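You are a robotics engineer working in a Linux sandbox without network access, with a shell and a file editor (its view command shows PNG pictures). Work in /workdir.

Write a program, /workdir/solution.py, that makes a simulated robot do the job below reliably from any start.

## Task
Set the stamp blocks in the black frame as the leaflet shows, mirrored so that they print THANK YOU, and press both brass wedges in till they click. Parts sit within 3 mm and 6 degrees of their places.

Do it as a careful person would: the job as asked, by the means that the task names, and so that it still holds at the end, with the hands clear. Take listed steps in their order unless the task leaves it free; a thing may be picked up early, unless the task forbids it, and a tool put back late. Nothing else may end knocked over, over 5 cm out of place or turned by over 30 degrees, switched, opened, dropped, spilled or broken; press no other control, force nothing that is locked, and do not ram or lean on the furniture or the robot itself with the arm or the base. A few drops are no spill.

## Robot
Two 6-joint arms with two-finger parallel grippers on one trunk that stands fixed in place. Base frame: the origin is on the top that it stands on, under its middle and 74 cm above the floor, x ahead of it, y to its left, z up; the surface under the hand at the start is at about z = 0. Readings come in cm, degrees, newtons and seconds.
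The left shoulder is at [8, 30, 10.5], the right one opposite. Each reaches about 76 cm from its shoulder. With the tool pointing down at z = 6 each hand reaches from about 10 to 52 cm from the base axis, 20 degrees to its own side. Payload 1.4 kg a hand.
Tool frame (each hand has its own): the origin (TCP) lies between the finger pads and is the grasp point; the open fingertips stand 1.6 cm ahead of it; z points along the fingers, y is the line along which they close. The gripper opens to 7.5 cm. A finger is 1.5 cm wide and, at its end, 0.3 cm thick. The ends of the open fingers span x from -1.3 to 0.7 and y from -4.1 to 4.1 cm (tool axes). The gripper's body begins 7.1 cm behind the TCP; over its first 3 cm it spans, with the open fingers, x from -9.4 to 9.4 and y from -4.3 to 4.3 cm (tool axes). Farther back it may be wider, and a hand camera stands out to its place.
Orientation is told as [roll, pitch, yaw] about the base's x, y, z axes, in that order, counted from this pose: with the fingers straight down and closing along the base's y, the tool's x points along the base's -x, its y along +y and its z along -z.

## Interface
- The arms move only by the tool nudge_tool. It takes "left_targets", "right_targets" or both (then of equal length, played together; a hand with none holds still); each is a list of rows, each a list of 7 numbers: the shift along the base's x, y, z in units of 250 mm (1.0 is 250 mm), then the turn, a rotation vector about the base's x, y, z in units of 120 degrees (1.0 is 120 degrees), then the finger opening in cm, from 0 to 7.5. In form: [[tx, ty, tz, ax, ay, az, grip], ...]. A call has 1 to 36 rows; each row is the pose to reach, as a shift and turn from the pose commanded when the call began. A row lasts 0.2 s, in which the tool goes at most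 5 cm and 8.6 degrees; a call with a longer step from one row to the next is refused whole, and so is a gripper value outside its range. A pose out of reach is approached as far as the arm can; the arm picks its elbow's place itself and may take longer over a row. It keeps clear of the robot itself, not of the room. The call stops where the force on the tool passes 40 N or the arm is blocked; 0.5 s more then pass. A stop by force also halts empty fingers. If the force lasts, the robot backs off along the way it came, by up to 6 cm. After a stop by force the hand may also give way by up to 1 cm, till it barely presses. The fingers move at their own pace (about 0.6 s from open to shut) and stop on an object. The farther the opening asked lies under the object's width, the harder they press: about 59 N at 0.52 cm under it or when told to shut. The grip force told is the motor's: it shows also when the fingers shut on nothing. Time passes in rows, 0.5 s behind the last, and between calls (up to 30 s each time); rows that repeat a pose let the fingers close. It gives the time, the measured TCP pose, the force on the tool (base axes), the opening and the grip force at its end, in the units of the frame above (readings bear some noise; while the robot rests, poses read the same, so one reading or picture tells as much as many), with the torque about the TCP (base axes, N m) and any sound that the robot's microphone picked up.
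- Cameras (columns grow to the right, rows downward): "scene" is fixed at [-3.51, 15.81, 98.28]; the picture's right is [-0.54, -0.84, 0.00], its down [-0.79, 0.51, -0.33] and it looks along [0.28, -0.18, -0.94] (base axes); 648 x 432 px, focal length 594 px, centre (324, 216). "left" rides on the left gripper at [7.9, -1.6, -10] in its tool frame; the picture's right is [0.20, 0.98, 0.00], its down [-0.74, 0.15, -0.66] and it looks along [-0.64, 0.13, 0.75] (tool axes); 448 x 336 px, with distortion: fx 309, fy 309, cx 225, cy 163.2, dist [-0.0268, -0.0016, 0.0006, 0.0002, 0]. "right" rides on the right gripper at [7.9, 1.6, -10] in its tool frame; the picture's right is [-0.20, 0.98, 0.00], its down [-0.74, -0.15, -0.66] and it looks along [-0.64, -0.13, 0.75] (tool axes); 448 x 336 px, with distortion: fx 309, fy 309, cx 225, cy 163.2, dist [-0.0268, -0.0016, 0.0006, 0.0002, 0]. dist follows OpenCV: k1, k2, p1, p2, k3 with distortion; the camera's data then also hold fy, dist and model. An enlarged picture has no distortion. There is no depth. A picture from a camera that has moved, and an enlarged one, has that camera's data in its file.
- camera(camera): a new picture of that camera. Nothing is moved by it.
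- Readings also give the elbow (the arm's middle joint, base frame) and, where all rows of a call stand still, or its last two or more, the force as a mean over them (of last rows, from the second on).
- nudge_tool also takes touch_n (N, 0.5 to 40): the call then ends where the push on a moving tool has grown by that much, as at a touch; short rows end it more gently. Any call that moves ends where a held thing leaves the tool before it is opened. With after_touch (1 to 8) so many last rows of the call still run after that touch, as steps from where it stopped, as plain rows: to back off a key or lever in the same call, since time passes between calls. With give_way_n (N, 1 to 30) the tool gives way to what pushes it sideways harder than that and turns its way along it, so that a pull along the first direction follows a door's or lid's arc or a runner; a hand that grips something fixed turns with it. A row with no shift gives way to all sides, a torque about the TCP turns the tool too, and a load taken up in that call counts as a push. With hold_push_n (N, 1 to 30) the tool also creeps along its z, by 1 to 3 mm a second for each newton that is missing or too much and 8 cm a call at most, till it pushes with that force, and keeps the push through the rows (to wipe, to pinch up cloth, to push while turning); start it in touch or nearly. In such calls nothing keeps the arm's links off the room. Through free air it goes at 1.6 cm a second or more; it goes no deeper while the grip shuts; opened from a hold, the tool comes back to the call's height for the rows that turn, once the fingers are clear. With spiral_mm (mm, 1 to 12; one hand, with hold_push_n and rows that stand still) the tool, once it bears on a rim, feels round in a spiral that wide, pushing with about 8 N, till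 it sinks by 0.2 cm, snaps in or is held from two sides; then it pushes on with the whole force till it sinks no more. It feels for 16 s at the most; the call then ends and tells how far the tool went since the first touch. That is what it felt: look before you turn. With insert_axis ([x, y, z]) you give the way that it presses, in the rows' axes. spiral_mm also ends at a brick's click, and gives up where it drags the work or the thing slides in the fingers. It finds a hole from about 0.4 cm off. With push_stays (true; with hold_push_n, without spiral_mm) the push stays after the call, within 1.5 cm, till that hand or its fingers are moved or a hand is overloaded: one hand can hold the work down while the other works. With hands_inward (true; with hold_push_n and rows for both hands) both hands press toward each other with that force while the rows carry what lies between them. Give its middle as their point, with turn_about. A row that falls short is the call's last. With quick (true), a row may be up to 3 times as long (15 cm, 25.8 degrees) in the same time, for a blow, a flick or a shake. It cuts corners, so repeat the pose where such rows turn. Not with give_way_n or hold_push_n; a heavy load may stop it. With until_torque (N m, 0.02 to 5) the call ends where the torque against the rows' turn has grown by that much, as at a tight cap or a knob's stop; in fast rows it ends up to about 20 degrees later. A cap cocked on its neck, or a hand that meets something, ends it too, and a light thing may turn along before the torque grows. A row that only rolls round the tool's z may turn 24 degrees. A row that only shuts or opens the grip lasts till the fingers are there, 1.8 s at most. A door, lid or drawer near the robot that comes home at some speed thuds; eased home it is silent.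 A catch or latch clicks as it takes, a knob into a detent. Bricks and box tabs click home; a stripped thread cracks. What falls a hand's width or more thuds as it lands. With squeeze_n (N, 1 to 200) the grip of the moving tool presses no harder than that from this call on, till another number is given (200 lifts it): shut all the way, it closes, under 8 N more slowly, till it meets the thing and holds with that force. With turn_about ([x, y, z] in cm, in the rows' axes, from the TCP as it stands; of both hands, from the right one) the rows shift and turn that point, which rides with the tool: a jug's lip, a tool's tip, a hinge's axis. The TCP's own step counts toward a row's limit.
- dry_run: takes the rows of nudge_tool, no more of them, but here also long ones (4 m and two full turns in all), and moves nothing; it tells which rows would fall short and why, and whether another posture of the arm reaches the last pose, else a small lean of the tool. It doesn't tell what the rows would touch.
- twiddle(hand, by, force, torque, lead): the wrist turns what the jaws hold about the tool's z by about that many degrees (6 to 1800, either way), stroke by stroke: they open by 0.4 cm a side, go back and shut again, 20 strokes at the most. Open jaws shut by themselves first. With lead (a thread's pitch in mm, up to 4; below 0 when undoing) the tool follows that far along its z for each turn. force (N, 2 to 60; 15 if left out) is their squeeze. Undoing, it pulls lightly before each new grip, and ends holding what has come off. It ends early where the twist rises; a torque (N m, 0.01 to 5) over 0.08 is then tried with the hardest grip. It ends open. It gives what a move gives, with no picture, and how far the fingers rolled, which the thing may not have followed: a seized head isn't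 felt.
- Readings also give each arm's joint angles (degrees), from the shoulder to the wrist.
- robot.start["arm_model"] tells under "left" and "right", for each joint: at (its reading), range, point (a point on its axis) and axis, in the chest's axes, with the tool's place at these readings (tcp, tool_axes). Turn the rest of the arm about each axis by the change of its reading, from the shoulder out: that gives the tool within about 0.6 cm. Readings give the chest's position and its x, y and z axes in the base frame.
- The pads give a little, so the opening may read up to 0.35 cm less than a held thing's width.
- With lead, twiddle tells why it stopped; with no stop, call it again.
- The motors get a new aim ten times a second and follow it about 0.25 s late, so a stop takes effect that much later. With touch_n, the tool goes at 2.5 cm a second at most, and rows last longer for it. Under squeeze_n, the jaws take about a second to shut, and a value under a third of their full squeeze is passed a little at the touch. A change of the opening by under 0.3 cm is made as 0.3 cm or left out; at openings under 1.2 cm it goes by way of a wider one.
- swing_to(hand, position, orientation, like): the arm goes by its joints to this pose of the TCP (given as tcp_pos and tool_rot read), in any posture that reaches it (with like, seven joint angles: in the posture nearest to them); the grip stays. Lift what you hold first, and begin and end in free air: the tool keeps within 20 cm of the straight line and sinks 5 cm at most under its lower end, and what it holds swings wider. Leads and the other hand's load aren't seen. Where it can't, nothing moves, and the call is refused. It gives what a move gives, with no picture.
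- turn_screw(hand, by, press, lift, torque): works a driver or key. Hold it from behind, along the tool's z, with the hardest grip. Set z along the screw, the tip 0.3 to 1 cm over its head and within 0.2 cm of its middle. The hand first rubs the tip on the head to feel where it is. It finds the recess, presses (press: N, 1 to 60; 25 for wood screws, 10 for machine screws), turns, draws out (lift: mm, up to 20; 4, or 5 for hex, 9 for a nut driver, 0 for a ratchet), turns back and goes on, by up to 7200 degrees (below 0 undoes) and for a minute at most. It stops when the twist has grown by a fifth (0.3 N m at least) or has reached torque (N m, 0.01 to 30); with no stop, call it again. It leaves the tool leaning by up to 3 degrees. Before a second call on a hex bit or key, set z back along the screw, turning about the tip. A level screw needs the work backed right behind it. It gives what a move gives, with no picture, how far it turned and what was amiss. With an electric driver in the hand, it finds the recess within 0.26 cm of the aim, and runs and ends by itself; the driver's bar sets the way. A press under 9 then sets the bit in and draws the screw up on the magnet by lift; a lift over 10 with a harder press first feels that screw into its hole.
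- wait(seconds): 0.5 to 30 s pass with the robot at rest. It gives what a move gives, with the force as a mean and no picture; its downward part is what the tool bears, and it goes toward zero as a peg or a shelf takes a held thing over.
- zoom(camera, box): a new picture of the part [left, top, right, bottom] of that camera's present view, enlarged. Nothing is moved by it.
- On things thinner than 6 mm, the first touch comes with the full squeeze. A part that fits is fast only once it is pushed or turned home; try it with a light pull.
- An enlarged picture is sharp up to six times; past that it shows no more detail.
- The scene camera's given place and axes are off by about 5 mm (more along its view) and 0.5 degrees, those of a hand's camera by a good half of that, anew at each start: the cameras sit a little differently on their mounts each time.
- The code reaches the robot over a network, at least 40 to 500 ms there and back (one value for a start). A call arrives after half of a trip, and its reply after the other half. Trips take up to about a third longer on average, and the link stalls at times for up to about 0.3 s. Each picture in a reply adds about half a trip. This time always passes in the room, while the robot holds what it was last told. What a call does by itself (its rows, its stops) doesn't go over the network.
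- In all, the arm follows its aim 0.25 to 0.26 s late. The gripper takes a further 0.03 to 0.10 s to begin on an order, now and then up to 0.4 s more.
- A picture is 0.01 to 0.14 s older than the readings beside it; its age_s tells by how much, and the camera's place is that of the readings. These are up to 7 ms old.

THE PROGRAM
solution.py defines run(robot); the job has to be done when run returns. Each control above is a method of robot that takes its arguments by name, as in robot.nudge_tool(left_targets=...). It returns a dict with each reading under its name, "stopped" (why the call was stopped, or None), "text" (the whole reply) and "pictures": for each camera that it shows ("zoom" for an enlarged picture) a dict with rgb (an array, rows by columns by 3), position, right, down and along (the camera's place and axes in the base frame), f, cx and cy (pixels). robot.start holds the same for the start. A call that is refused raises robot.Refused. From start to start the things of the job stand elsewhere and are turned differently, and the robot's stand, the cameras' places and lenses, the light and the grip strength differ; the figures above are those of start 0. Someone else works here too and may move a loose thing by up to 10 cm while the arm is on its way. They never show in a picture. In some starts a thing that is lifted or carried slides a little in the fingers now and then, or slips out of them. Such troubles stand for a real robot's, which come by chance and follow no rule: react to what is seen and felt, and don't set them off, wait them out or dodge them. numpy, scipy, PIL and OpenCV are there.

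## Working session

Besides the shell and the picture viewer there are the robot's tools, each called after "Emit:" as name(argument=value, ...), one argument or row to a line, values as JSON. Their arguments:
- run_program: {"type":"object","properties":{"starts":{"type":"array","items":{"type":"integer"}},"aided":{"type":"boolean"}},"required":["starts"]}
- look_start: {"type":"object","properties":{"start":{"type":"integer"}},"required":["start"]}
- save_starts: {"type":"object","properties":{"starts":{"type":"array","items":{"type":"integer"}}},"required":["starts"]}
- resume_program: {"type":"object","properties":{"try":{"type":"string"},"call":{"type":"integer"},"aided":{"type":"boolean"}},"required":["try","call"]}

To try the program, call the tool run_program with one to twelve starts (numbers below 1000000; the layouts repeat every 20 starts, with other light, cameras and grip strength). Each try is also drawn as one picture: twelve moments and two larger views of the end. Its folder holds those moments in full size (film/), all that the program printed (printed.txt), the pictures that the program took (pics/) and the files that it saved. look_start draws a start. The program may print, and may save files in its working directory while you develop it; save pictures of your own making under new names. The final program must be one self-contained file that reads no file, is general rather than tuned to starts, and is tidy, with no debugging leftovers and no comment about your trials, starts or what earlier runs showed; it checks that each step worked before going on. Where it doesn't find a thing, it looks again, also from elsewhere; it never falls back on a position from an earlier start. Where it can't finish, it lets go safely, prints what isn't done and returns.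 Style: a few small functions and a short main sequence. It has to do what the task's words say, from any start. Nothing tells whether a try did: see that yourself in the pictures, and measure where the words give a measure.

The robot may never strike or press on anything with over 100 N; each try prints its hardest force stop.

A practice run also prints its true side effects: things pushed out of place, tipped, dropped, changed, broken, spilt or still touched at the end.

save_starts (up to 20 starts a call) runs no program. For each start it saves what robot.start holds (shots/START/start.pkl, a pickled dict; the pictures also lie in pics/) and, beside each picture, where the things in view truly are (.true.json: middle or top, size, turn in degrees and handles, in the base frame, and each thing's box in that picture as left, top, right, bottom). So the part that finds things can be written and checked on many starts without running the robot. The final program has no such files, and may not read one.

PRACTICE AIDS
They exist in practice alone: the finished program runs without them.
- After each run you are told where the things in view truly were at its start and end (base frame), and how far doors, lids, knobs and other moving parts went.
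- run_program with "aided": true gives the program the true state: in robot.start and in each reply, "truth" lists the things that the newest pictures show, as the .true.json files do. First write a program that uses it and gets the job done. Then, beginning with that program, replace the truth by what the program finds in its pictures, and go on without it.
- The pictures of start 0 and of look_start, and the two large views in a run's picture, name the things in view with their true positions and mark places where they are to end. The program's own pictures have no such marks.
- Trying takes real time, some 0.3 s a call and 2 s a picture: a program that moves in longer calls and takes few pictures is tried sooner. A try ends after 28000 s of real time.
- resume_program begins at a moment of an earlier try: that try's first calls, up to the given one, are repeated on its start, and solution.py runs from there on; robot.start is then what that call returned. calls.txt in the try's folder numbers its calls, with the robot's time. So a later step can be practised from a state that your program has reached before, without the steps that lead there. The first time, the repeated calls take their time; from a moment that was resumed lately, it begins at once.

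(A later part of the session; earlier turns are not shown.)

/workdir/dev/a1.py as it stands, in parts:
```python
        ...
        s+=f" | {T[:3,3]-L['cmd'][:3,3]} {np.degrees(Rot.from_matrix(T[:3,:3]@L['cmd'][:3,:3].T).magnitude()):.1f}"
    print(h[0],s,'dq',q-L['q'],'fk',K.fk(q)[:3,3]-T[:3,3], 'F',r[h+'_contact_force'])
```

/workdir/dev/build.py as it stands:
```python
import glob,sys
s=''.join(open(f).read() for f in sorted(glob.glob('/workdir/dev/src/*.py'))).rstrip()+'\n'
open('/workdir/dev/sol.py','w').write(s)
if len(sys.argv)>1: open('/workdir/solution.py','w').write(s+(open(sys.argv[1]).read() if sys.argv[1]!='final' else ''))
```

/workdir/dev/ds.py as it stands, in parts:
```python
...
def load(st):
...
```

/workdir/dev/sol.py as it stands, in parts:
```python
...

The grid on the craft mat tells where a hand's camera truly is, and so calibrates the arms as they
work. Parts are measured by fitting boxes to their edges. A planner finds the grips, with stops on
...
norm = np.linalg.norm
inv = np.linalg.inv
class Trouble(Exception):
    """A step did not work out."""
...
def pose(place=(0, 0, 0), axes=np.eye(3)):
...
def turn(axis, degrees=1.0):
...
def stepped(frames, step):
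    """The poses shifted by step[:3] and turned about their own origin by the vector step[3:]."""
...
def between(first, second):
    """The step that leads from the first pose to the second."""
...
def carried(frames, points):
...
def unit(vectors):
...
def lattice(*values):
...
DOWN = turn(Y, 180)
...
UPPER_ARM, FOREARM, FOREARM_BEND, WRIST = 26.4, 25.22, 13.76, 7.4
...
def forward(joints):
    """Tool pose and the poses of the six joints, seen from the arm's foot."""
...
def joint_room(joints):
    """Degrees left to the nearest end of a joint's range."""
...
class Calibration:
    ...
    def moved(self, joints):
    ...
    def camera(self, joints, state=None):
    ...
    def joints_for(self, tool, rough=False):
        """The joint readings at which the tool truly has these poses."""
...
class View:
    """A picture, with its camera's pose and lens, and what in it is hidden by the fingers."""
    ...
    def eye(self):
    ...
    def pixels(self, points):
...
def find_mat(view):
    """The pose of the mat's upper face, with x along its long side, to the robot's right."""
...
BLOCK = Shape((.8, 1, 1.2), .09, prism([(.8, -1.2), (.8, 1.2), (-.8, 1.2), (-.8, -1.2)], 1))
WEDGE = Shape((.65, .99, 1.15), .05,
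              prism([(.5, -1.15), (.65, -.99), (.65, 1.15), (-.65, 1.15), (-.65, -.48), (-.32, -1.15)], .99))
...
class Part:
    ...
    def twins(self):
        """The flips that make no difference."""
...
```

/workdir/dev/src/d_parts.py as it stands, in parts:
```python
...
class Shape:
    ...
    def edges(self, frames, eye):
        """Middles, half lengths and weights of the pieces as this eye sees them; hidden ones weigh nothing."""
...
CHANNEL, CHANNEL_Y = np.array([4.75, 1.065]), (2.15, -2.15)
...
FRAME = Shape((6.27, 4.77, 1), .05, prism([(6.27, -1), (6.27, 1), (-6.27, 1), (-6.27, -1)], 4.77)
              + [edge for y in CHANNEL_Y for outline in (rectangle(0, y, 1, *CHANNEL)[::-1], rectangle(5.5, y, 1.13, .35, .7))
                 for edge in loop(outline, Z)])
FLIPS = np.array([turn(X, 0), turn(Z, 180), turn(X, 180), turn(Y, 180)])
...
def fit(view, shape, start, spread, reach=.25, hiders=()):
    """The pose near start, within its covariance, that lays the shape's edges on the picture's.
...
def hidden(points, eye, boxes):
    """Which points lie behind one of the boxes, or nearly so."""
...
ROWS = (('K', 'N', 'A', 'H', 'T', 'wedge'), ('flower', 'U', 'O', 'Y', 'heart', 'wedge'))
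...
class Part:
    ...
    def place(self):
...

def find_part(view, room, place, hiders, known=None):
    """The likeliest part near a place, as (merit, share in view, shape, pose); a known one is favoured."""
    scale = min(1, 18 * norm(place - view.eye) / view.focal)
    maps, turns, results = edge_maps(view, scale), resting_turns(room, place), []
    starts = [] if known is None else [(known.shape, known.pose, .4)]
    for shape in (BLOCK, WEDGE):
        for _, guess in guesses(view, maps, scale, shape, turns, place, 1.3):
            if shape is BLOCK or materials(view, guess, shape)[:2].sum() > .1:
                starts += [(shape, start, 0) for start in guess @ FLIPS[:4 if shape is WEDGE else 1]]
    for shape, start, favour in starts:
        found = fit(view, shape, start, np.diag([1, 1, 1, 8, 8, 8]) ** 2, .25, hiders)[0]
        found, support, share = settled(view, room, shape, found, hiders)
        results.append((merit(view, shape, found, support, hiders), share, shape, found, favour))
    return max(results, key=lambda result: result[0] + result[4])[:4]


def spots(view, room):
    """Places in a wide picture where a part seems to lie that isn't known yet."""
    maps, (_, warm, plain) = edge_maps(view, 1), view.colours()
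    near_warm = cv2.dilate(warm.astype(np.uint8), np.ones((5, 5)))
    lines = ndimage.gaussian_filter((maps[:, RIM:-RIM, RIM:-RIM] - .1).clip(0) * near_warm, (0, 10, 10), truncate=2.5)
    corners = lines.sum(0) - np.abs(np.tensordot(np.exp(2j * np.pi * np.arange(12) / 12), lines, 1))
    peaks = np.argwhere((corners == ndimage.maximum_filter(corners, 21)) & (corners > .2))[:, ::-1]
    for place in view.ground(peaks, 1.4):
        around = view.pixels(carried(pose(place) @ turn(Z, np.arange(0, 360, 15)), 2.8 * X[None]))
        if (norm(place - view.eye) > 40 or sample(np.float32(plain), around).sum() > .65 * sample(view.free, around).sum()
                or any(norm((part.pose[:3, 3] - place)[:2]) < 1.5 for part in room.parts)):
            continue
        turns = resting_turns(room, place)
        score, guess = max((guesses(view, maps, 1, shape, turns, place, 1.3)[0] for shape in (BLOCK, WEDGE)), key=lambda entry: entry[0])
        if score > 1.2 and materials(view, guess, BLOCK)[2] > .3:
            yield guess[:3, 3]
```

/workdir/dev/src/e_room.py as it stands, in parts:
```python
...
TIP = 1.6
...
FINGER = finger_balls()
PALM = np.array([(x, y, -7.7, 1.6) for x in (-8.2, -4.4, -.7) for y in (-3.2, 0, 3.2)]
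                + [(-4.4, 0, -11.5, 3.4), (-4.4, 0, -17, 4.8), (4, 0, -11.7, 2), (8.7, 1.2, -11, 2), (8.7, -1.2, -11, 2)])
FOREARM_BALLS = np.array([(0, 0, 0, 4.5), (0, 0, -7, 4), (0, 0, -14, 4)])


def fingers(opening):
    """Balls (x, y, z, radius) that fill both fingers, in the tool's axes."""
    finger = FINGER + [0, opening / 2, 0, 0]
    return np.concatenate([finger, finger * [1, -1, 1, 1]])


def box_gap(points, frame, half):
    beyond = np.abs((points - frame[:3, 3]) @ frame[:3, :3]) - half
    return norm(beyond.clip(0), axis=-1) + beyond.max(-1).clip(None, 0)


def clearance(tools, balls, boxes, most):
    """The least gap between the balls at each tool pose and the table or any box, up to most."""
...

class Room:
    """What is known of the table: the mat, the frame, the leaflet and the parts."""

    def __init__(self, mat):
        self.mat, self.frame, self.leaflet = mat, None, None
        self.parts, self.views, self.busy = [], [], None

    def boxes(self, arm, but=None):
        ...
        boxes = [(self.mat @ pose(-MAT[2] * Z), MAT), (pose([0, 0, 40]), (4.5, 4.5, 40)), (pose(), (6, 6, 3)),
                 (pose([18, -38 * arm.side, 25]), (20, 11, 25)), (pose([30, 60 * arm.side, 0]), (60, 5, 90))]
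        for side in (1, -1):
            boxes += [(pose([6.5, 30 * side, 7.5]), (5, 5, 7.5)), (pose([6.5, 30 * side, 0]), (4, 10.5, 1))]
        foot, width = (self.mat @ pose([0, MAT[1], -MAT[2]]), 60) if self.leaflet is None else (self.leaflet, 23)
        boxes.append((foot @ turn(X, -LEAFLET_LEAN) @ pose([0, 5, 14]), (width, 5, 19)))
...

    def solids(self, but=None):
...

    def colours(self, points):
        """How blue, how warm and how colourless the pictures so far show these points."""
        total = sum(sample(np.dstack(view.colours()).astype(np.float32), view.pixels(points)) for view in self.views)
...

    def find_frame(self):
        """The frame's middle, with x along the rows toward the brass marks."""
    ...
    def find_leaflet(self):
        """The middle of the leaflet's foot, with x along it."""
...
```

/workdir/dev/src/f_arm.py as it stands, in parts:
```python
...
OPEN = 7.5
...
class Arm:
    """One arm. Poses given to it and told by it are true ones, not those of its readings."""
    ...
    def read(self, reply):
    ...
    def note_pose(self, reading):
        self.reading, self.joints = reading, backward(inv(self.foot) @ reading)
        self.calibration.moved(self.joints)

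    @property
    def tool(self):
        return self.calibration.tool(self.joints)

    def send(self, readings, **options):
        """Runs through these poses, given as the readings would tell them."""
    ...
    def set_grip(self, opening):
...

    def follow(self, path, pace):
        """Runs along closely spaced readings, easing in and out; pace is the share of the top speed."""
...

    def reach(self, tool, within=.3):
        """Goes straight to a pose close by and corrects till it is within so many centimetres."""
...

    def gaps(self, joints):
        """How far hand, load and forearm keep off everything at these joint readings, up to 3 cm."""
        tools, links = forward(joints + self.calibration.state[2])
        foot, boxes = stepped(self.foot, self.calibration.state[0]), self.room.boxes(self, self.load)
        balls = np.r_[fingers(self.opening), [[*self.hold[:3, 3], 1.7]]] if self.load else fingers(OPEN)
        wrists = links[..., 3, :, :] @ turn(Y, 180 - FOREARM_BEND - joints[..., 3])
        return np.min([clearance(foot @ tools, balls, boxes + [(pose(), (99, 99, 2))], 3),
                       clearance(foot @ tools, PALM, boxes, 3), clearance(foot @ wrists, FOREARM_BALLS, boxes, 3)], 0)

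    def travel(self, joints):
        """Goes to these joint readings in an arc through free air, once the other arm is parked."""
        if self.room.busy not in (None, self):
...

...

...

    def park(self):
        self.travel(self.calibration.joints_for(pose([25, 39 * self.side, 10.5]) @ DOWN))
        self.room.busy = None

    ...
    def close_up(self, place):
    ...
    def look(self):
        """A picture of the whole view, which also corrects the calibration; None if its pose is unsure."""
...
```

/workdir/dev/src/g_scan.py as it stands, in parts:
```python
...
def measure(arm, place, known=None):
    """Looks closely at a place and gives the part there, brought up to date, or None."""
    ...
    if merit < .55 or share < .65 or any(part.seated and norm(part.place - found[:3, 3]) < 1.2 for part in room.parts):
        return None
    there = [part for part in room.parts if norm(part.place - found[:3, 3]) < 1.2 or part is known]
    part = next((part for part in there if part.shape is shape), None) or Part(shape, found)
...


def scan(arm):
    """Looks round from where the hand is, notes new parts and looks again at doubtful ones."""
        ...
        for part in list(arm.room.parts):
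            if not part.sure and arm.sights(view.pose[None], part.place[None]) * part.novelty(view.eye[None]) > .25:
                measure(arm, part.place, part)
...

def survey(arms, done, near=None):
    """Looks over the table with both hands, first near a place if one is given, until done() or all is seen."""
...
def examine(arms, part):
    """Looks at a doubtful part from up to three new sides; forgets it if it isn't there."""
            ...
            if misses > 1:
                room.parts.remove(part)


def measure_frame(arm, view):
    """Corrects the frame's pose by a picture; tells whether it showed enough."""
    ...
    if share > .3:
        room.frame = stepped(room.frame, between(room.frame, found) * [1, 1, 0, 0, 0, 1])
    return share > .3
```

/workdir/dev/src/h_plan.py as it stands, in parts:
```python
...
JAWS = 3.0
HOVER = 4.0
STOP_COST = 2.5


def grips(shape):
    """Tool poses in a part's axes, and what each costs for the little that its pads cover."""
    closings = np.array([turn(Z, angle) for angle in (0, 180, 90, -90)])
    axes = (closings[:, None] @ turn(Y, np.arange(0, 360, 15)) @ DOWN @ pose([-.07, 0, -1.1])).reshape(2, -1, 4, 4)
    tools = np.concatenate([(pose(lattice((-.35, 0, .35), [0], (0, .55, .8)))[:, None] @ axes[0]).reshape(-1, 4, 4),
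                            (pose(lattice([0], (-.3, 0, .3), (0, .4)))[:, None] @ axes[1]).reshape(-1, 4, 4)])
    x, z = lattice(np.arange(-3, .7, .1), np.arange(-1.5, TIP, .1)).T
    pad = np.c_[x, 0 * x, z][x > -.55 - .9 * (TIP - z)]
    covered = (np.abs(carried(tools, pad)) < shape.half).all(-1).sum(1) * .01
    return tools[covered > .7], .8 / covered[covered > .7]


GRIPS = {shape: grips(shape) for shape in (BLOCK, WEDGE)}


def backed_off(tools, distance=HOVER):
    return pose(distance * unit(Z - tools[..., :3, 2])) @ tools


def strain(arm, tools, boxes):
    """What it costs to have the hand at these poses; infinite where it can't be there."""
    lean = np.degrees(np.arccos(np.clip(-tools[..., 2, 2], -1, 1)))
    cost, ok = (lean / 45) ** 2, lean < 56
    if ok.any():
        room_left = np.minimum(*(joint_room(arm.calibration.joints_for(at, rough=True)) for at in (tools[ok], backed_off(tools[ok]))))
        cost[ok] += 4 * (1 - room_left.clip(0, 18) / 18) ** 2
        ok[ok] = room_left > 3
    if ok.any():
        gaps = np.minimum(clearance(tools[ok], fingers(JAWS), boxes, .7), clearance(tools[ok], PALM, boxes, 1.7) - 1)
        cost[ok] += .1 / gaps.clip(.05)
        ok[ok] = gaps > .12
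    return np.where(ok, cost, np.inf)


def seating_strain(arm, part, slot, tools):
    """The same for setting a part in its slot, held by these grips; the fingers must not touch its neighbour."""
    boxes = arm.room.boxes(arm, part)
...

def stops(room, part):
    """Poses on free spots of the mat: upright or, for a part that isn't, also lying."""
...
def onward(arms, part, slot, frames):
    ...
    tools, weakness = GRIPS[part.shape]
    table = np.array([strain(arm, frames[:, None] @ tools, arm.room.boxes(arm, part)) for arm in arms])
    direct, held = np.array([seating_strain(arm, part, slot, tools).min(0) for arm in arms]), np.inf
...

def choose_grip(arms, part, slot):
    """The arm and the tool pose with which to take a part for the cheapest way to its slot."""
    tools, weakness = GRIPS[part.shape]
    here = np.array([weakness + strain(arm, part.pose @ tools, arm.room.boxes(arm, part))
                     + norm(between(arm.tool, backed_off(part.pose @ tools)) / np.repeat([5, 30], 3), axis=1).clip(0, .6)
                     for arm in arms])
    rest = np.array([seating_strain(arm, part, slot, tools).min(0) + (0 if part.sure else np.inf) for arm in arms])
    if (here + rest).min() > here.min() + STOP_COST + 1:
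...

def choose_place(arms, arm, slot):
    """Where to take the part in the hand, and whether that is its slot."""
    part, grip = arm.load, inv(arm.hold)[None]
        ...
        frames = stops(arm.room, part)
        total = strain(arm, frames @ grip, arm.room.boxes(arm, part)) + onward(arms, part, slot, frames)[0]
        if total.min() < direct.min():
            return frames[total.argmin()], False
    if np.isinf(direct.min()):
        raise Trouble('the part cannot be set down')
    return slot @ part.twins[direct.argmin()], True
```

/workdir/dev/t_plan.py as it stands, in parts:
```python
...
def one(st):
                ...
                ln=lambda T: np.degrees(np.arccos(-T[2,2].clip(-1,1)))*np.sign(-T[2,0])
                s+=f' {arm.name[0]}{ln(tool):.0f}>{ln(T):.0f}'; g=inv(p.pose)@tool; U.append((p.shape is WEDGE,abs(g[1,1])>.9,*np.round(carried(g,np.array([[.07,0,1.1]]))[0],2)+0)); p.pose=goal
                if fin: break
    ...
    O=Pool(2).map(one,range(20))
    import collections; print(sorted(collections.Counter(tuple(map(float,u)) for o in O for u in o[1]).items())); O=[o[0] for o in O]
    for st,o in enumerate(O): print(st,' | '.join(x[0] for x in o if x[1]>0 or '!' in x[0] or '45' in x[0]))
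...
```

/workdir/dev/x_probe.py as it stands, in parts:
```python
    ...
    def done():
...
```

View /workdir/pics/m.png

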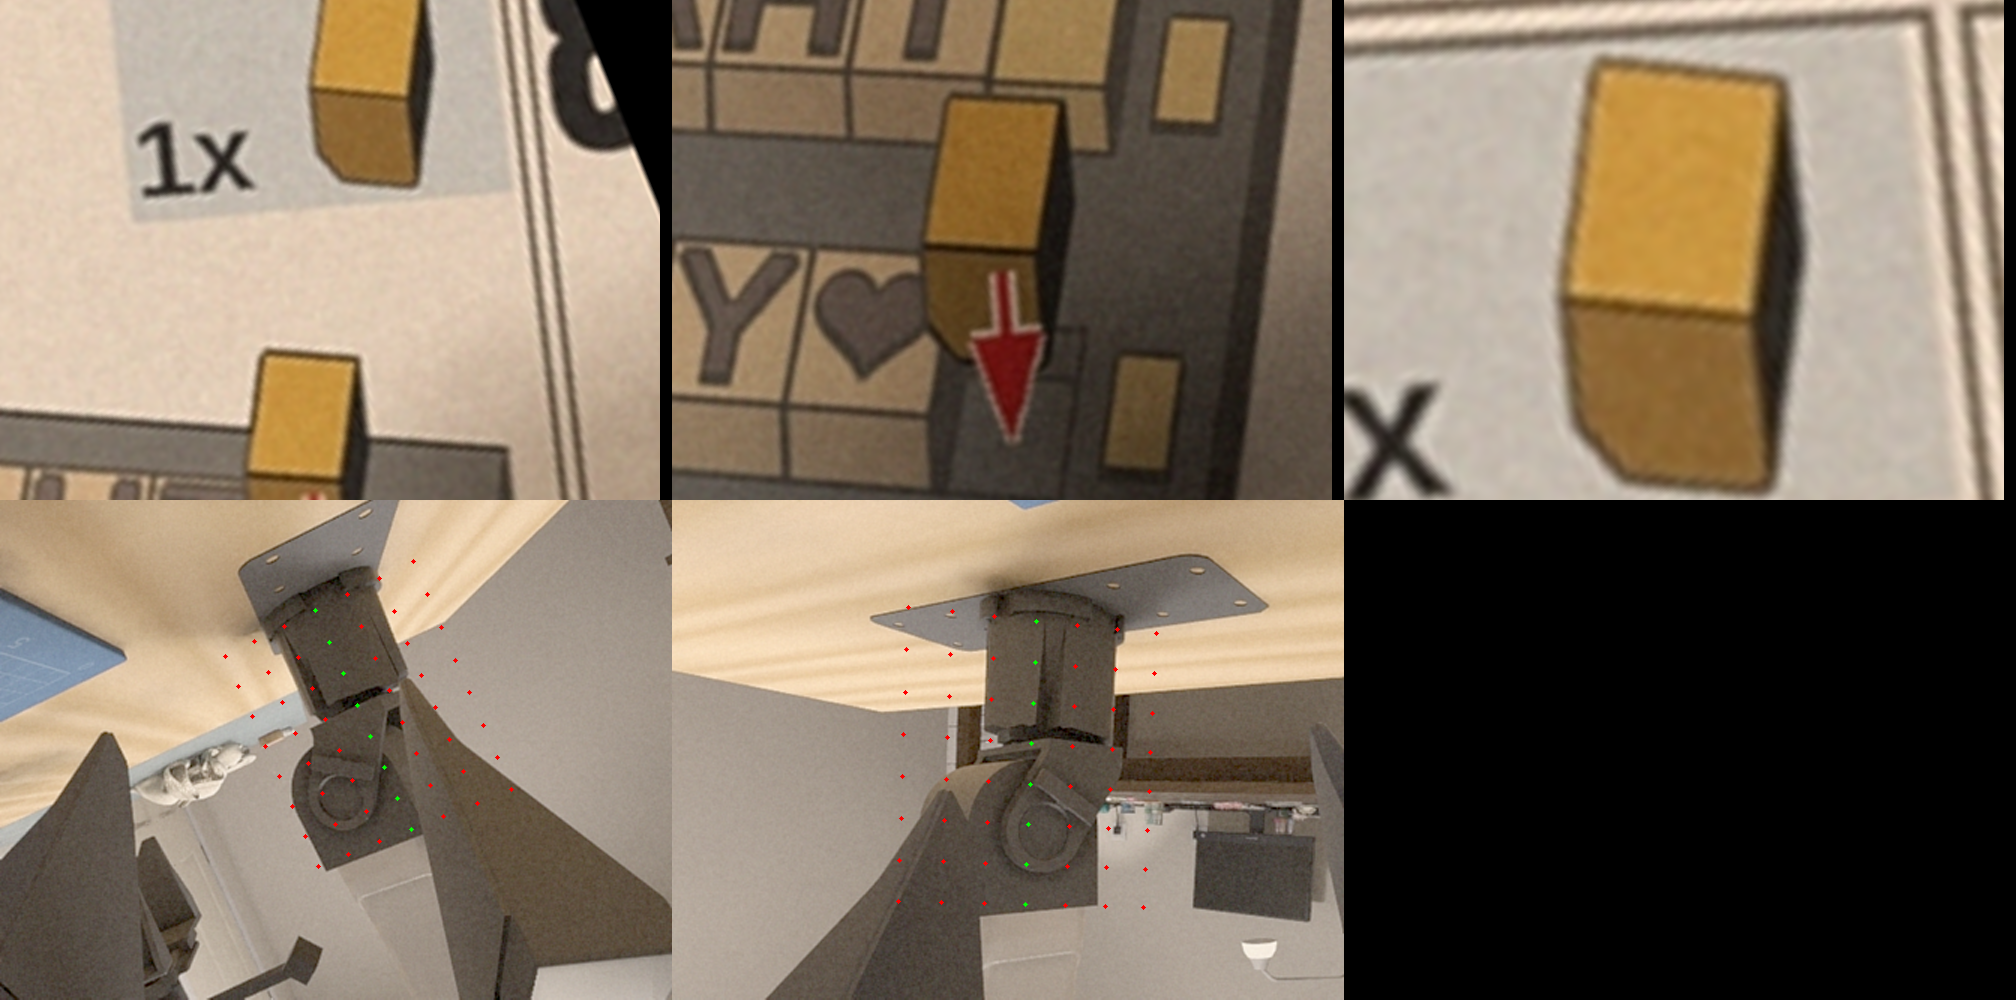

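```bash
cd /workdir
python3 - <<'E'
p='/workdir/dev/src/e_room.py'; s=open(p).read()
s=s.replace('''        for side in (1, -1):
            boxes += [(pose([6.5, 30 * side, 7.5]), (5, 5, 7.5)), (pose([6.5, 30 * side, 0]), (4, 10.5, 1))]
''','')
s=s.replace('''(pose([18, -38 * arm.side, 25]), (20, 11, 25)), (pose([30, 60 * arm.side, 0]), (60, 5, 90))]''','''(pose([18, -36 * arm.side, 25]), (20, 11, 25)), (pose([30, 60 * arm.side, 0]), (60, 5, 90))]''')
s=s.replace('''FOREARM_BALLS = ''','''ARM_BASE = [(pose([0, 0, 3]), (3.2, 3.2, 3)), (pose([2, 0, 10.5]), (3.2, 4.6, 3.4))]
FOREARM_BALLS = ''')
a=s.index('def fingers('); b=s.index('def box_gap')
s=s[:a]+s[b:]
s=s.replace('''class Room:''','''def hand_gaps(tools, opening, boxes, most):
    """The same for both fingers and for the rest of the hand, which is given more room."""
    fingers = [clearance(tools @ pose(np.multiply.outer(opening / 2 * side, Y)), FINGER * [1, side, 1, 1], boxes, most) for side in (1, -1)]
    return np.min(fingers + [clearance(tools, PALM, boxes, most + .3) - .3], 0)


class Room:''')
open(p,'w').write(s)

p='/workdir/dev/src/f_arm.py'; s=open(p).read()
a=s.index('    def gaps('); b=s.index('    def travel(')
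s=s[:a]+'''    def gaps(self, joints):
        """How far hand, load and forearm keep off everything, and above low things, at these joint readings."""
        tools, links = forward(joints + self.calibration.state[2])
        foot, opening = stepped(self.foot, self.calibration.state[0]), self.opening if self.load else OPEN
        boxes = self.room.boxes(self, self.load) + [(pose(), (99, 99, 2))]
        wrists = links[..., 3, :, :] @ turn(Y, 180 - FOREARM_BEND - joints[..., 3])
        gaps = [hand_gaps(foot @ tools, opening, boxes, 3), clearance(foot @ wrists, FOREARM_BALLS, boxes, 3),
                hand_gaps(inv(links[..., 0, :, :]) @ tools, opening, ARM_BASE, 3)]
        return np.min(gaps + ([clearance(foot @ tools @ self.hold, np.array([[0, 0, 0, 1.7]]), boxes, 3)] if self.load else []), 0)

'''+s[b:]
open(p,'w').write(s)

p='/workdir/dev/src/h_plan.py'; s=open(p).read()
a=s.index('JAWS = '); b=s.index('def stops(')
s=s[:a]+'''HOVER = 4.0
PLAY = 1.1
STOP_COST = 2.5


def grips(shape):
    """Tool poses in a part's axes, and what each costs for the little that its pads cover."""
    closings = np.array([turn(Z, 0), turn(Z, 180), turn(Z, 90), turn(Z, -90), turn(X, 90), turn(X, -90)])
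    leans = np.r_[0:360:15, 37.5:360:90, 52.5:360:90]
    axes = (closings[:, None] @ turn(Y, leans) @ DOWN).reshape(-1, 4, 4)
    middles = np.clip(-np.multiply.outer([0, .6, 1.3], axes[:, :3, 2]), .32 - shape.half, shape.half - .32)
    tools = (pose(middles) @ axes @ pose([-.07, 0, .5 - TIP])).reshape(-1, 4, 4)
    x, z = lattice(np.arange(-3, .7, .1), np.arange(-1.5, TIP, .1)).T
    pad = np.c_[x, 0 * x, z][x > -.55 - .9 * (TIP - z)]
    covered = (np.abs(carried(tools, pad)) < shape.half).all(-1).sum(1) * .01
    return tools[covered > .6], 1 / covered[covered > .6]


GRIPS = {shape: grips(shape) for shape in (BLOCK, WEDGE)}


def width(shape, grip):
    return 2 * np.abs(grip[..., :3, 1]) @ shape.half


def backed_off(tools, distance=HOVER):
    return pose(distance * unit(Z - tools[..., :3, 2])) @ tools


def strain(arm, part, frames, grip, more_boxes=()):
    """What it costs to hold a part at these poses by these grips; infinite where that can't be done."""
    tools = frames @ grip
    lean = np.degrees(np.arccos(np.clip(-tools[..., 2, 2], -1, 1)))
    cost, ok = (lean / 45) ** 2, lean < 56
    if ok.any():
        joints = arm.calibration.joints_for(np.array([tools[ok], backed_off(tools[ok])]), rough=True)
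        room_left = joint_room(joints).min(0)
        cost[ok] += 4 * (1 - room_left.clip(0, 18) / 18) ** 2
        ok[ok] = room_left > 3
    if ok.any():
        opening = np.broadcast_to(width(part.shape, grip) + PLAY, ok.shape)[ok]
        base = stepped(arm.foot, arm.calibration.state[0]) @ turn(Z, joints[0, room_left > 3, 0])
        gaps = np.minimum(hand_gaps(tools[ok], opening, arm.room.boxes(arm, part) + list(more_boxes), .5),
                          hand_gaps(inv(base) @ tools[ok], opening, ARM_BASE, .5))
        cost[ok] += .08 / gaps.clip(.05)
        ok[ok] = gaps > .12
    return np.where(ok, cost, np.inf)


def seating_strain(arm, part, slot, grip):
    """The same for a part in its slot, flipped as each of its twins; the fingers must not touch its neighbour."""
    neighbours = [(other.pose, other.shape.half + [-.15, .9, 0]) for other in arm.room.parts
                  if other.seated and norm(other.place - slot[:3, 3]) < 2.5]
    return np.where(np.abs(grip[:, 1, 1]) > .9, 1.5 * strain(arm, part, slot @ part.twins[:, None], grip, neighbours), np.inf)


'''+s[b:]
s=s.replace("strain(arm, frames[:, None] @ tools, arm.room.boxes(arm, part))","strain(arm, part, frames[:, None], tools)")
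s=s.replace("strain(arm, part.pose @ tools, arm.room.boxes(arm, part))","strain(arm, part, part.pose, tools)")
s=s.replace("strain(arm, frames @ grip, arm.room.boxes(arm, part))","strain(arm, part, frames, grip)")
open(p,'w').write(s)
p='/workdir/dev/t_plan.py'; s=open(p).read()
s=s.replace("U.append((p.shape is WEDGE,abs(g[1,1])>.9,*np.round(carried(g,np.array([[.07,0,1.1]]))[0],2)+0))","U.append((p.shape is WEDGE,np.abs(g[:3,1]).argmax(),fin,*np.round(carried(g,np.array([[.07,0,1.1]]))[0],1)+0))").replace("for u in o[1])","for u in o[1] if u[2])")
open(p,'w').write(s)
E
python3 dev/build.py; cd dev;  time OMP_NUM_THREADS=1 OPENBLAS_NUM_THREADS=1 python3 t_plan.py 2>&1 | tail -30
```

```text
{np.float64(0.8): 576, np.float64(0.65): 576}
[((0.0, 1.0, 1.0, -0.5, 0.0, 0.9), 1), ((0.0, 1.0, 1.0, -0.3, 0.0, 0.9), 9), ((0.0, 1.0, 1.0, 0.0, 0.0, 0.6), 66), ((0.0, 1.0, 1.0, 0.2, 0.0, 0.6), 1), ((0.0, 1.0, 1.0, 0.3, 0.0, 0.9), 105), ((0.0, 1.0, 1.0, 0.5, 0.0, 0.8), 1), ((0.0, 1.0, 1.0, 0.5, 0.0, 0.9), 4), ((1.0, 1.0, 1.0, 0.0, 0.0, 0.6), 4), ((1.0, 1.0, 1.0, 0.3, 0.0, 0.8), 34)]
0 wedge l45>-45 r15>15 | U l0>0 l0>0 | Y l0>0 l0>0 | heart l-37>53 r15>15 | wedge l-37>53 r15>15
1 K l15>15 l15>15 | A l15>15 r15>15 | H r45>45 | T l-0>0 r15>15 | wedge l35>-37 r15>15 | Y l0>0 r15>15 | wedge l0>0 r-37>53
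2 N l0>0 l0>0 | H l-30>-30 l45>-45 l0>0 | wedge l-33>38 l45>-45 l0>0 | wedge l-18>15 r-37>53
3 wedge l45>-45 l0>0 | heart r15>15 l0>0 | wedge l-0>0 r-37>53
4 K r15>15 r-37>53 r15>15 | A l-0>0 r15>15 | H l0>0 r15>15 | U l15>15 r15>15 | Y r-38>53 r15>15 | wedge l2>15 r-37>53
5 N r15>15 r15>15 | T l-38>53 r15>15 | wedge l-12>38 l-45>45 r15>15 | O l-0>0 r15>15 | wedge l-38>53 r15>15
6 N l0>0 l0>0 | H l-0>0 l0>0 | wedge l0>0 r-37>53 | Y r15>15 l0>0 | heart r45>-45 r15>15 | wedge l-0>0 r-37>53
7 H l-0>0 r15>15 | T l-0>0 r15>15 | wedge l45>-45 r15>15 | O r-5>15 r15>15 | Y l0>0 r15>15 | heart r-0>0 r15>15 | wedge l-37>53 r15>15
8 A r0>0 r15>15 | wedge r36>-45 r15>15 | Y r-37>53 l0>0
9 A r15>15 l52>-37 l0>0 | wedge l-0>0 l-37>53 r15>15 | U l15>15 l0>0 | wedge l38>-30 l0>0
10 A r0>0 r15>15 | T l0>0 r15>15 | wedge l-19>15 r-37>53 | flower r-38>53 l15>15 | O r0>0 r15>15 | wedge l-0>0 r-37>53
11 N r0>0 r15>15 | T l-38>53 r15>15 | wedge l26>0 r-37>53 | O r-30>-30 l-37>53 r15>15 | Y r0>0 r15>15 | heart r0>0 r15>15 | wedge r-0>0 r45>-45
12 K l15>15 r45>-45 r15>15 | N r-0>0 r15>15 | A r15>15 r15>15 | T l-0>0 r15>15 | wedge r15>15 r-37>53 | O r0>0 r15>15 | Y r-38>53 r15>15 | heart r-0>0 r15>15
13 N r15>15 l-37>53 r15>15 | T l-0>0 r15>15 | wedge l48>-38 r30>30 | Y r-0>0 r15>15 | heart r0>0 r15>15 | wedge r45>-45 r15>15
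14 K l0>0 r0>0 | Y r0>0 r15>15 | wedge r45>-45
15 K r-0>0 r15>15 | H l0>0 r15>15 | T r-0>0 r15>15 | wedge l0>0 r-37>53 | O r-0>0 r15>15 | heart r-0>0 r15>15 | wedge l45>-45 r15>15
16 K l-0>0 l-45>45 | N r15>15 l0>0 | H l-38>53 l0>0 | T l-0>0 l-45>45 l0>0 | wedge l-4>30 r-37>53
17 T l0>0 r15>15 | wedge l0>0 r-37>53 | U l-0>0 l0>0 | Y r-0>0 r15>15 | heart r-0>0 r15>15 | wedge l45>-45 r15>15
18 A l0>0 l0>0 | wedge l45>-45 r15>15 | O l0>0 l0>0 | heart r-0>0 l0>0 | wedge r-0>0 r-37>53 l0>0
19 N r15>15 l0>0 | wedge l0>0 l-37>53 r15>15 | wedge r15>-30 r-37>53
[121  92  12] 1.0243200969696045 7.288309335708618
real	2m29.562s
user	4m18.138s
sys	0m10.691s
```

```bash
cd /workdir && python3 - <<'E'
p='/workdir/dev/src/h_plan.py'; s=open(p).read()
s=s.replace('''    tools = frames @ grip
    lean =''','''    tools, least = frames @ grip, .12 if len(grip) > 1 else 0
    lean =''').replace("ok[ok] = gaps > .12","ok[ok] = gaps > least")
s=s.replace("norm(other.place - slot[:3, 3]) < 2.5]","norm(other.place - slot.pose[:3, 3]) < 2.5]").replace("strain(arm, part, slot @ part.twins[:, None], grip, neighbours)","strain(arm, part, slot.pose @ part.twins[:, None], grip, neighbours)")
s=s.replace("(0 if part.sure else np.inf)","(0 if slot.takes(part) else np.inf)")
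s=s.replace('''    """Where to take the part in the hand, and whether that is its slot."""''','''    """The stop at which to set down the part in the hand, or None if it can go straight to its slot."""''')
s=s.replace("            return frames[total.argmin()], False\n","            return frames[total.argmin()]\n").replace("    return slot @ part.twins[direct.argmin()], True\n","    return None\n")
s=s.replace('''def grips(shape):''','''class Slot:
    """The place of one part in the frame."""

    def __init__(self, room, row, index):
        self.room, self.name = room, ROWS[row][index]
        x, half = 1.6 * index - CHANNEL[0], (WEDGE if self.name == 'wedge' else BLOCK).half
        self.local = pose([x + half[0] + .01 * index, CHANNEL_Y[row], half[2]])

    @property
    def pose(self):
        return self.room.frame @ self.local

    def takes(self, part):
        return part.sure and part.name == self.name


def grips(shape):''')
open(p,'w').write(s)
p='/workdir/dev/src/g_scan.py'; s=open(p).read()
s=s.replace('''        room.frame = stepped(room.frame, between(room.frame, found) * [1, 1, 0, 0, 0, 1])
''','''        change = stepped(room.frame, between(room.frame, found) * [1, 1, 0, 0, 0, 1]) @ inv(room.frame)
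        room.frame = change @ room.frame
        for part in room.parts:
            part.pose = change @ part.pose if part.seated else part.pose
''')
s=s.replace("            if not part.sure and arm.sights","            if not part.sure and part is not arm.load and arm.sights")
open(p,'w').write(s)
p='/workdir/dev/src/f_arm.py'; s=open(p).read()
s=s.replace('''        self.calibration.moved(self.joints)

    @property''','''        self.calibration.moved(self.joints)
        if self.load:
            self.load.pose = self.tool @ self.hold

    @property''')
s=s.replace('''    def follow(self, path, pace):''','''    def go(self, tool):
        joints = self.calibration.joints_for(tool)
        if joint_room(joints) < -2:
            raise Trouble('a pose is out of reach')
        self.travel(joints)

    def follow(self, path, pace):''')
s=s.replace("self.travel(self.calibration.joints_for(pose([25, 39 * self.side, 10.5]) @ DOWN))","self.go(pose([25, 39 * self.side, 10.5]) @ DOWN)")
open(p,'w').write(s)
p='/workdir/dev/src/d_parts.py'; s=open(p).read()
s=s.replace("or any(norm((part.pose[:3, 3] - place)[:2]) < 1.5 for part in room.parts)):","or hidden(place[None], view.eye, [(part.pose, part.shape.half + .5) for part in room.parts])):")
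open(p,'w').write(s)
p='/workdir/dev/src/e_room.py'; s=open(p).read()
s=s.replace("self.parts, self.views, self.busy = [], [], None","self.parts, self.views, self.busy, self.lost_at = [], [], None, None")
s=s.replace('''    def colours(self, points):''','''    def forget(self, part):
        self.parts, self.lost_at = [other for other in self.parts if other is not part], part.place

    def colours(self, points):''')
open(p,'w').write(s)
p='/workdir/dev/src/g_scan.py'; s=open(p).read()
s=s.replace("room.parts.remove(part)","room.forget(part)")
open(p,'w').write(s)
E
cat > dev/src/i_work.py <<'E'
# ---------------------------------------------------------------- handling

def locate(arms, name):
    """The loose part of this name, or else one that has to be stood up before it can be read."""
    room = arms[0].room

    def loose(wanted):
        return [part for part in room.parts if part.name == wanted and not part.seated]

    if not loose(name) + loose(None):
        survey(arms, lambda: loose(name), room.lost_at)
    for part in loose(name) + loose(None):
        examine(arms, part)
        if part in loose(name) + loose(None):
            return part
    raise Trouble('it was not found')


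def take(arms, part, slot):
    """Hovers over a part till a close look bears out the plan, then grips and lifts it. Gives the arm."""
    looked = None
    for _ in range(5):
        arm, tool = choose_grip(arms, part, slot)
        step = between(arm.tool, backed_off(tool))
        if looked is arm and norm(step[:3]) < 1.2 and norm(step[3:]) < 10:
            break
        arm.grip, looked = OPEN, arm
        arm.go(backed_off(tool))
        scan(arm)
        if measure(arm, part.place, part) is not part:
            arm.room.forget(part)
            raise Trouble('the part is not where it was')
        if part.name not in (slot.name, None):
            raise Trouble('this is another block')
    else:
        raise Trouble('the part cannot be made out')
    planned = inv(tool) @ part.pose
    arm.set_grip(width(part.shape, inv(planned)) + PLAY)
    arm.reach(backed_off(tool, 2))
    arm.reach(tool, .1)
    arm.hold = stepped(planned, between(planned, inv(arm.tool) @ part.pose) * [1, 0, 1, 0, 1, 0])
    arm.set_grip(0)
    arm.load = part
    arm.reach(backed_off(tool), 1)
    feel_load(arm)
    return arm


def feel_load(arm):
    """Checks by the finger opening that the part is in the hand."""
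    if not -.5 < arm.opening - width(arm.load.shape, inv(arm.hold)) < .3:
        if arm.opening < .7:
            arm.room.forget(arm.load)
            arm.load = None
        raise Trouble('the part is not held as it should be')


def see_load(arm):
    """Measures how the part sits between the fingers."""
    feel_load(arm)
    part, view = arm.load, arm.close_up(arm.load.place)
    axes = np.kron(np.eye(2), arm.tool[:3, :3])
    spread = axes @ np.diag([.2, .08, .2, 1, 5, 1]) ** 2 @ axes.T
    found, support, share = fit(view, part.shape, part.pose, spread, .25)
    arm.hold = inv(arm.tool) @ found
    return support, share


def release(arm):
    part, tool = arm.load, arm.tool
    arm.load = None
    arm.set_grip(width(part.shape, inv(arm.hold)) + PLAY)
    arm.reach(backed_off(tool), 1)


def put_down(arm, stop):
    """Sets the part in the hand down at a stop and looks at it there."""
    part = arm.load
    arm.go(backed_off(stop @ inv(arm.hold)))
    scan(arm)
    see_load(arm)
    arm.reach(pose(.6 * Z) @ stop @ inv(arm.hold))
    arm.reach(stop @ inv(arm.hold), .08)
    release(arm)
    part.seen_from = part.seen_from[:0]
    measure(arm, part.place, part)


def seat(arm, slot):
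    """Lowers the part in the hand into its channel, one edge first, and slides it up to its neighbour."""
    part = arm.load
    twin = part.twins[seating_strain(arm, part, slot, inv(arm.hold)[None]).argmin()]
    gap = .45 if part.shape is BLOCK else 0

    def tool(along, across, up, roll=0):
        return slot.pose @ pose([along, across, up]) @ turn(X, roll) @ twin @ inv(arm.hold)

    arm.go(tool(gap, 0, 3.8))
    measure_frame(arm, arm.look())
    see_load(arm)
    arm.reach(tool(gap, 0, 1.6, 8), .08)
    arm.reach(tool(gap, 0, .93, 8), 1)
    arm.reach(tool(gap, -.45, .9, 8), 1)
    arm.reach(tool(gap, -.15, .35, 3), 1)
    arm.reach(tool(gap, 0, .05), .15)
    if part.shape is BLOCK:
        arm.reach(tool(-.15, 0, .05), 1)
        arm.reach(tool(0, 0, .05), 1)
    else:
        for depth in (.3, .6, .9, 1.2, 1.5):
            arm.send([stepped(arm.reading, np.r_[0, 0, -.3, 0, 0, 0])] * 2)
            if 'click' in arm.reply['text']:
                break
        arm.reach(tool(0, 0, .05), 1)
    release(arm)
    part.pose, part.seated = slot.pose @ twin, True


def fill(arms, slot):
    """Gets the right part into a slot, starting over where a step fails."""
    for _ in range(12):
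        try:
            part = locate(arms, slot.name)
            arm = take(arms, part, slot)
            stop = choose_place(arms, arm, slot)
            if stop is None:
                return seat(arm, slot)
            put_down(arm, stop)
        except Trouble as trouble:
            print(slot.name + ':', trouble)
            if any(arm.load for arm in arms):
                raise
    raise Trouble('the ' + slot.name + ' could not be set')


E
cat > dev/src/j_main.py <<'E'
def run(robot):
    room = Room(find_mat(View(robot.start['pictures']['scene'])))
    arms = [Arm(robot, name, room) for name in ('left', 'right')]
    try:
        for arm in arms:
            arm.park()
        room.views.append(View(robot.camera(camera='scene')['pictures']['scene']))
        survey(arms, lambda: False)
        room.find_frame()
        room.find_leaflet()
        for row, index in np.ndindex(2, 6):
            fill(arms, Slot(room, row, index))
        room.busy.park()
    except Trouble as trouble:
        print('Not done:', trouble)
E
cat > dev/x_dbg.py <<'E'


exec(open('/workdir/dev/dbg.py').read())
E
cat > dev/dbg.py <<'E'
# development logging only: wraps the solution's functions (exec'd into its namespace)
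import time as _t, pickle as _p, functools as _f, traceback as _tb
np.set_printoptions(precision=2, suppress=True, linewidth=220)
_S = dict(t=0, depth=0, truth=None, W=None, n=0, room=None, zooms=[], calls=0)
def _log(*a):
    with open('dbg.txt', 'a') as f: print('%4d %5.0f' % (_S['calls'], _S['t']), ' ' * _S['depth'], *a, file=f)
class _Robot:
    def __init__(s, r): s.r = r; s.start = r.start; s.Refused = r.Refused
    def __getattr__(s, n):
        def call(**k):
            x = getattr(s.r, n)(**k); _S['t'] = x.get('time_s', _S['t']); _S['calls'] += 1
            if x.get('truth') is not None and x.get('pictures'): _S['truth'] = x['truth']
            if x.get('stopped'): _log('STOPPED', x['stopped'])
            for line in x['text'].splitlines():
                if any(w in line.lower() for w in ('sound', 'click', 'thud', 'heard', 'short')): _log('TEXT', line[:200])
            return x
        return call
def _true(frame, name=('block', 'wedge')):
    if not _S['truth'] or _S['W'] is None: return ''
    T = [t for t in _S['truth'] if any(n in t['name'] for n in name)]
    if not T: return 'no truth'
    P = carried(_S['W'], np.array([t['centre'] for t in T], float)); i = norm(P - frame[:3, 3], axis=1).argmin(); t = T[i]
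    F = inv(_S['W']) @ frame; c = F[:3, 3] + (.1 * F[:3, 2] if 'wedge' not in t['name'] else 0)
    return 'err %s yaw %.0f/%s tilt %.0f/%s' % (c - t['centre'], np.degrees(np.arctan2(F[1, 0], F[0, 0])), t['yaw'], np.degrees(np.arccos(F[2, 2].clip(-1, 1))), t['tilt'])
def _save(view, items, tag):
    im = view.rgb.copy()
    for shape, T in items:
        p, h, w = shape.edges(T, view.eye)
        for a, b in zip(view.pixels((p - h * .5)[w > 0]), view.pixels((p + h * .5)[w > 0])):
            cv2.line(im, tuple(int(x) for x in (a * 16).clip(-1e5, 1e5)), tuple(int(x) for x in (b * 16).clip(-1e5, 1e5)), (255, 0, 0), 1, cv2.LINE_AA, 4)
    im[cv2.morphologyEx(view.free, cv2.MORPH_GRADIENT, np.ones((2, 2))) > 0] = (0, 160, 0)
    cv2.putText(im, '%d %s' % (_S['calls'], tag), (4, 16), 0, .5, (255, 255, 255), 1)
    cv2.imwrite('d%04d_%s.jpg' % (_S['calls'], tag.split()[0]), im[..., ::-1])
def _keep(kind, view, **k):
    with open('views.pkl', 'ab') as f:
        _p.dump(dict(kind=kind, call=_S['calls'], f=view.focal, c=view.centre, pose=view.pose, free=np.packbits(view.free), truth=_S['truth'], W=_S['W'],
                     png=cv2.imencode('.png', view.rgb)[1], **k), f)
def _wrap(owner, name, before=None, after=None):
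    g = globals(); fn = getattr(owner, name) if owner else g.get(name)
    if fn is None: return
    @_f.wraps(fn)
    def w(*a, **k):
        if before: before(*a, **k); _S['depth'] += 1
        try: r = fn(*a, **k)
        except Trouble as e:
            if not getattr(e, 'told', 0): e.told = 1; _log('TROUBLE in', name, e)
            raise
        finally:
            if before: _S['depth'] -= 1
        if after: after(r, *a, **k)
        return r
    setattr(owner, name, w) if owner else g.__setitem__(name, w)
def _ln(T): return 'lean %.0f' % (np.degrees(np.arccos(-T[2, 2].clip(-1, 1))) * np.sign(-T[2, 0]))
def _pt(p): return None if p is None else '%s%s %s up%s ev%s' % (p.name, '' if p.sure else '?', p.place, p.pose[2, :3].round(1), p.evidence.max(1))
def _a_pic(r, *a, **k): _S['view'] = r
_wrap(Arm, 'picture', None, _a_pic)
def _a_find(r, view, room, place, hiders, known=None):
    _S['found'] = r; _save(view, [(r[2], r[3])], 'm %.2f %.2f' % r[:2]); _keep('find', view, place=place, hiders=hiders, mat=room.mat, frame=room.frame, known=known and (known.shape is WEDGE, known.pose))
_wrap(None, 'find_part', None, _a_find)
_wrap(None, 'measure', None, lambda r, arm, place, known=None: _log('measure', 'known' if known else 'new', 'm %.2f sh %.2f' % _S['found'][:2], _pt(r) or place, _true(_S['found'][3])))
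def _a_look(r, arm):
    if r is None or arm.doubts: _log('look', arm.name, 'unsure' if r is None else '', 'doubts', arm.doubts)
_wrap(Arm, 'look', None, _a_look)
for _n in ('survey', 'examine', 'put_down', 'release', 'press', 'verify', 'recover'):
    _wrap(None, _n, lambda *a, _n=_n, **k: _log(_n, *[_pt(x) for x in a if isinstance(x, Part)]))
_wrap(None, 'fill', lambda arms, slot: _log('==== fill', slot.name, 'cpu %.0f' % _t.process_time()))
_wrap(None, 'take', lambda arms, part, slot: _log('take', _pt(part)), lambda r, *a: _log('taken', r.name, 'opening', r.opening))
_wrap(None, 'choose_grip', None, lambda r, arms, part, slot: _log('grip', r[0].name, _ln(r[1]), 'pad', carried(inv(part.pose) @ r[1], np.array([[.07, 0, 1.1]]))[0], 'axis', np.abs((inv(part.pose) @ r[1])[:3, 1]).argmax(), r[0].calibration.joints_for(r[1]).round()))
_wrap(None, 'choose_place', None, lambda r, arms, arm, slot: _log('place', 'slot' if r is None else (r[:3, 3], r[2, :3].round(), _ln(r @ inv(arm.hold)))))
def _b_seat(arm, slot): _S['slot'] = slot; _log('seat', arm.name, _ln(slot.pose @ inv(arm.hold)))
_wrap(None, 'seat', _b_seat, lambda r, *a: _S.pop('slot', 0))
def _b_load(arm): _S['hold'] = arm.hold; _S['pose0'] = arm.load.pose
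def _a_load(r, arm):
    _log('see_load', r and np.array(r), 'change', between(_S['hold'], arm.hold), _true(arm.tool @ arm.hold)); _save(_S['view'], [(arm.load.shape, arm.tool @ arm.hold)], 'load')
    _keep('load', _S['view'], tool=arm.tool, hold=_S['hold'], wedge=arm.load.shape is WEDGE, name=arm.load.name, opening=arm.opening)
_wrap(None, 'see_load', _b_load, _a_load)
def _a_frame(r, arm, view):
    _log('frame', r, (inv(_S['W']) @ arm.room.frame)[:3, 3] if _S['W'] is not None else arm.room.frame[:3, 3], _true(arm.room.frame, ('frame',))); _save(view, [(FRAME, arm.room.frame)], 'frame')
    _keep('frame', view, frame=arm.room.frame, hiders=arm.room.solids())
_wrap(None, 'measure_frame', None, _a_frame)
def _a_send(r, arm, readings, **k):
    if 'slot' in _S and arm.load:
        s = _S['slot'].pose; L = inv(s) @ arm.load.pose; e = between(arm.reading, readings[-1])
        L = L @ FLIPS[1] if L[0, 0] < 0 else L
        _log('at', between(pose(), L), 'short', e[:3] @ s[:3, :3], 'F', np.array(arm.reply[arm.name + '_contact_force']) @ s[:3, :3], len(readings))
_wrap(Arm, 'send', None, _a_send)
def _a_reach(r, arm, tool, within=.3):
    if within <= .1 and 'slot' not in _S: _log('reach', between(arm.tool, tool))
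_wrap(Arm, 'reach', None, _a_reach)
_run = run
def run(robot):
    r = _Robot(robot); tr = robot.start.get('truth')
    if tr:
        mc = [t for t in tr if t['name'] == 'craft mat'][0]['centre']
        _S['W'] = find_mat(View(robot.start['pictures']['scene'])) @ inv(pose([mc[0], mc[1], .6]) @ turn(Z, -90))
    try: _run(r)
    except Exception: _log(_tb.format_exc()); raise
    _log('end cpu %.0f' % _t.process_time())
E
python3 dev/build.py dev/x_dbg.py && python3 -c "import solution"
```

```text
(no output)
```

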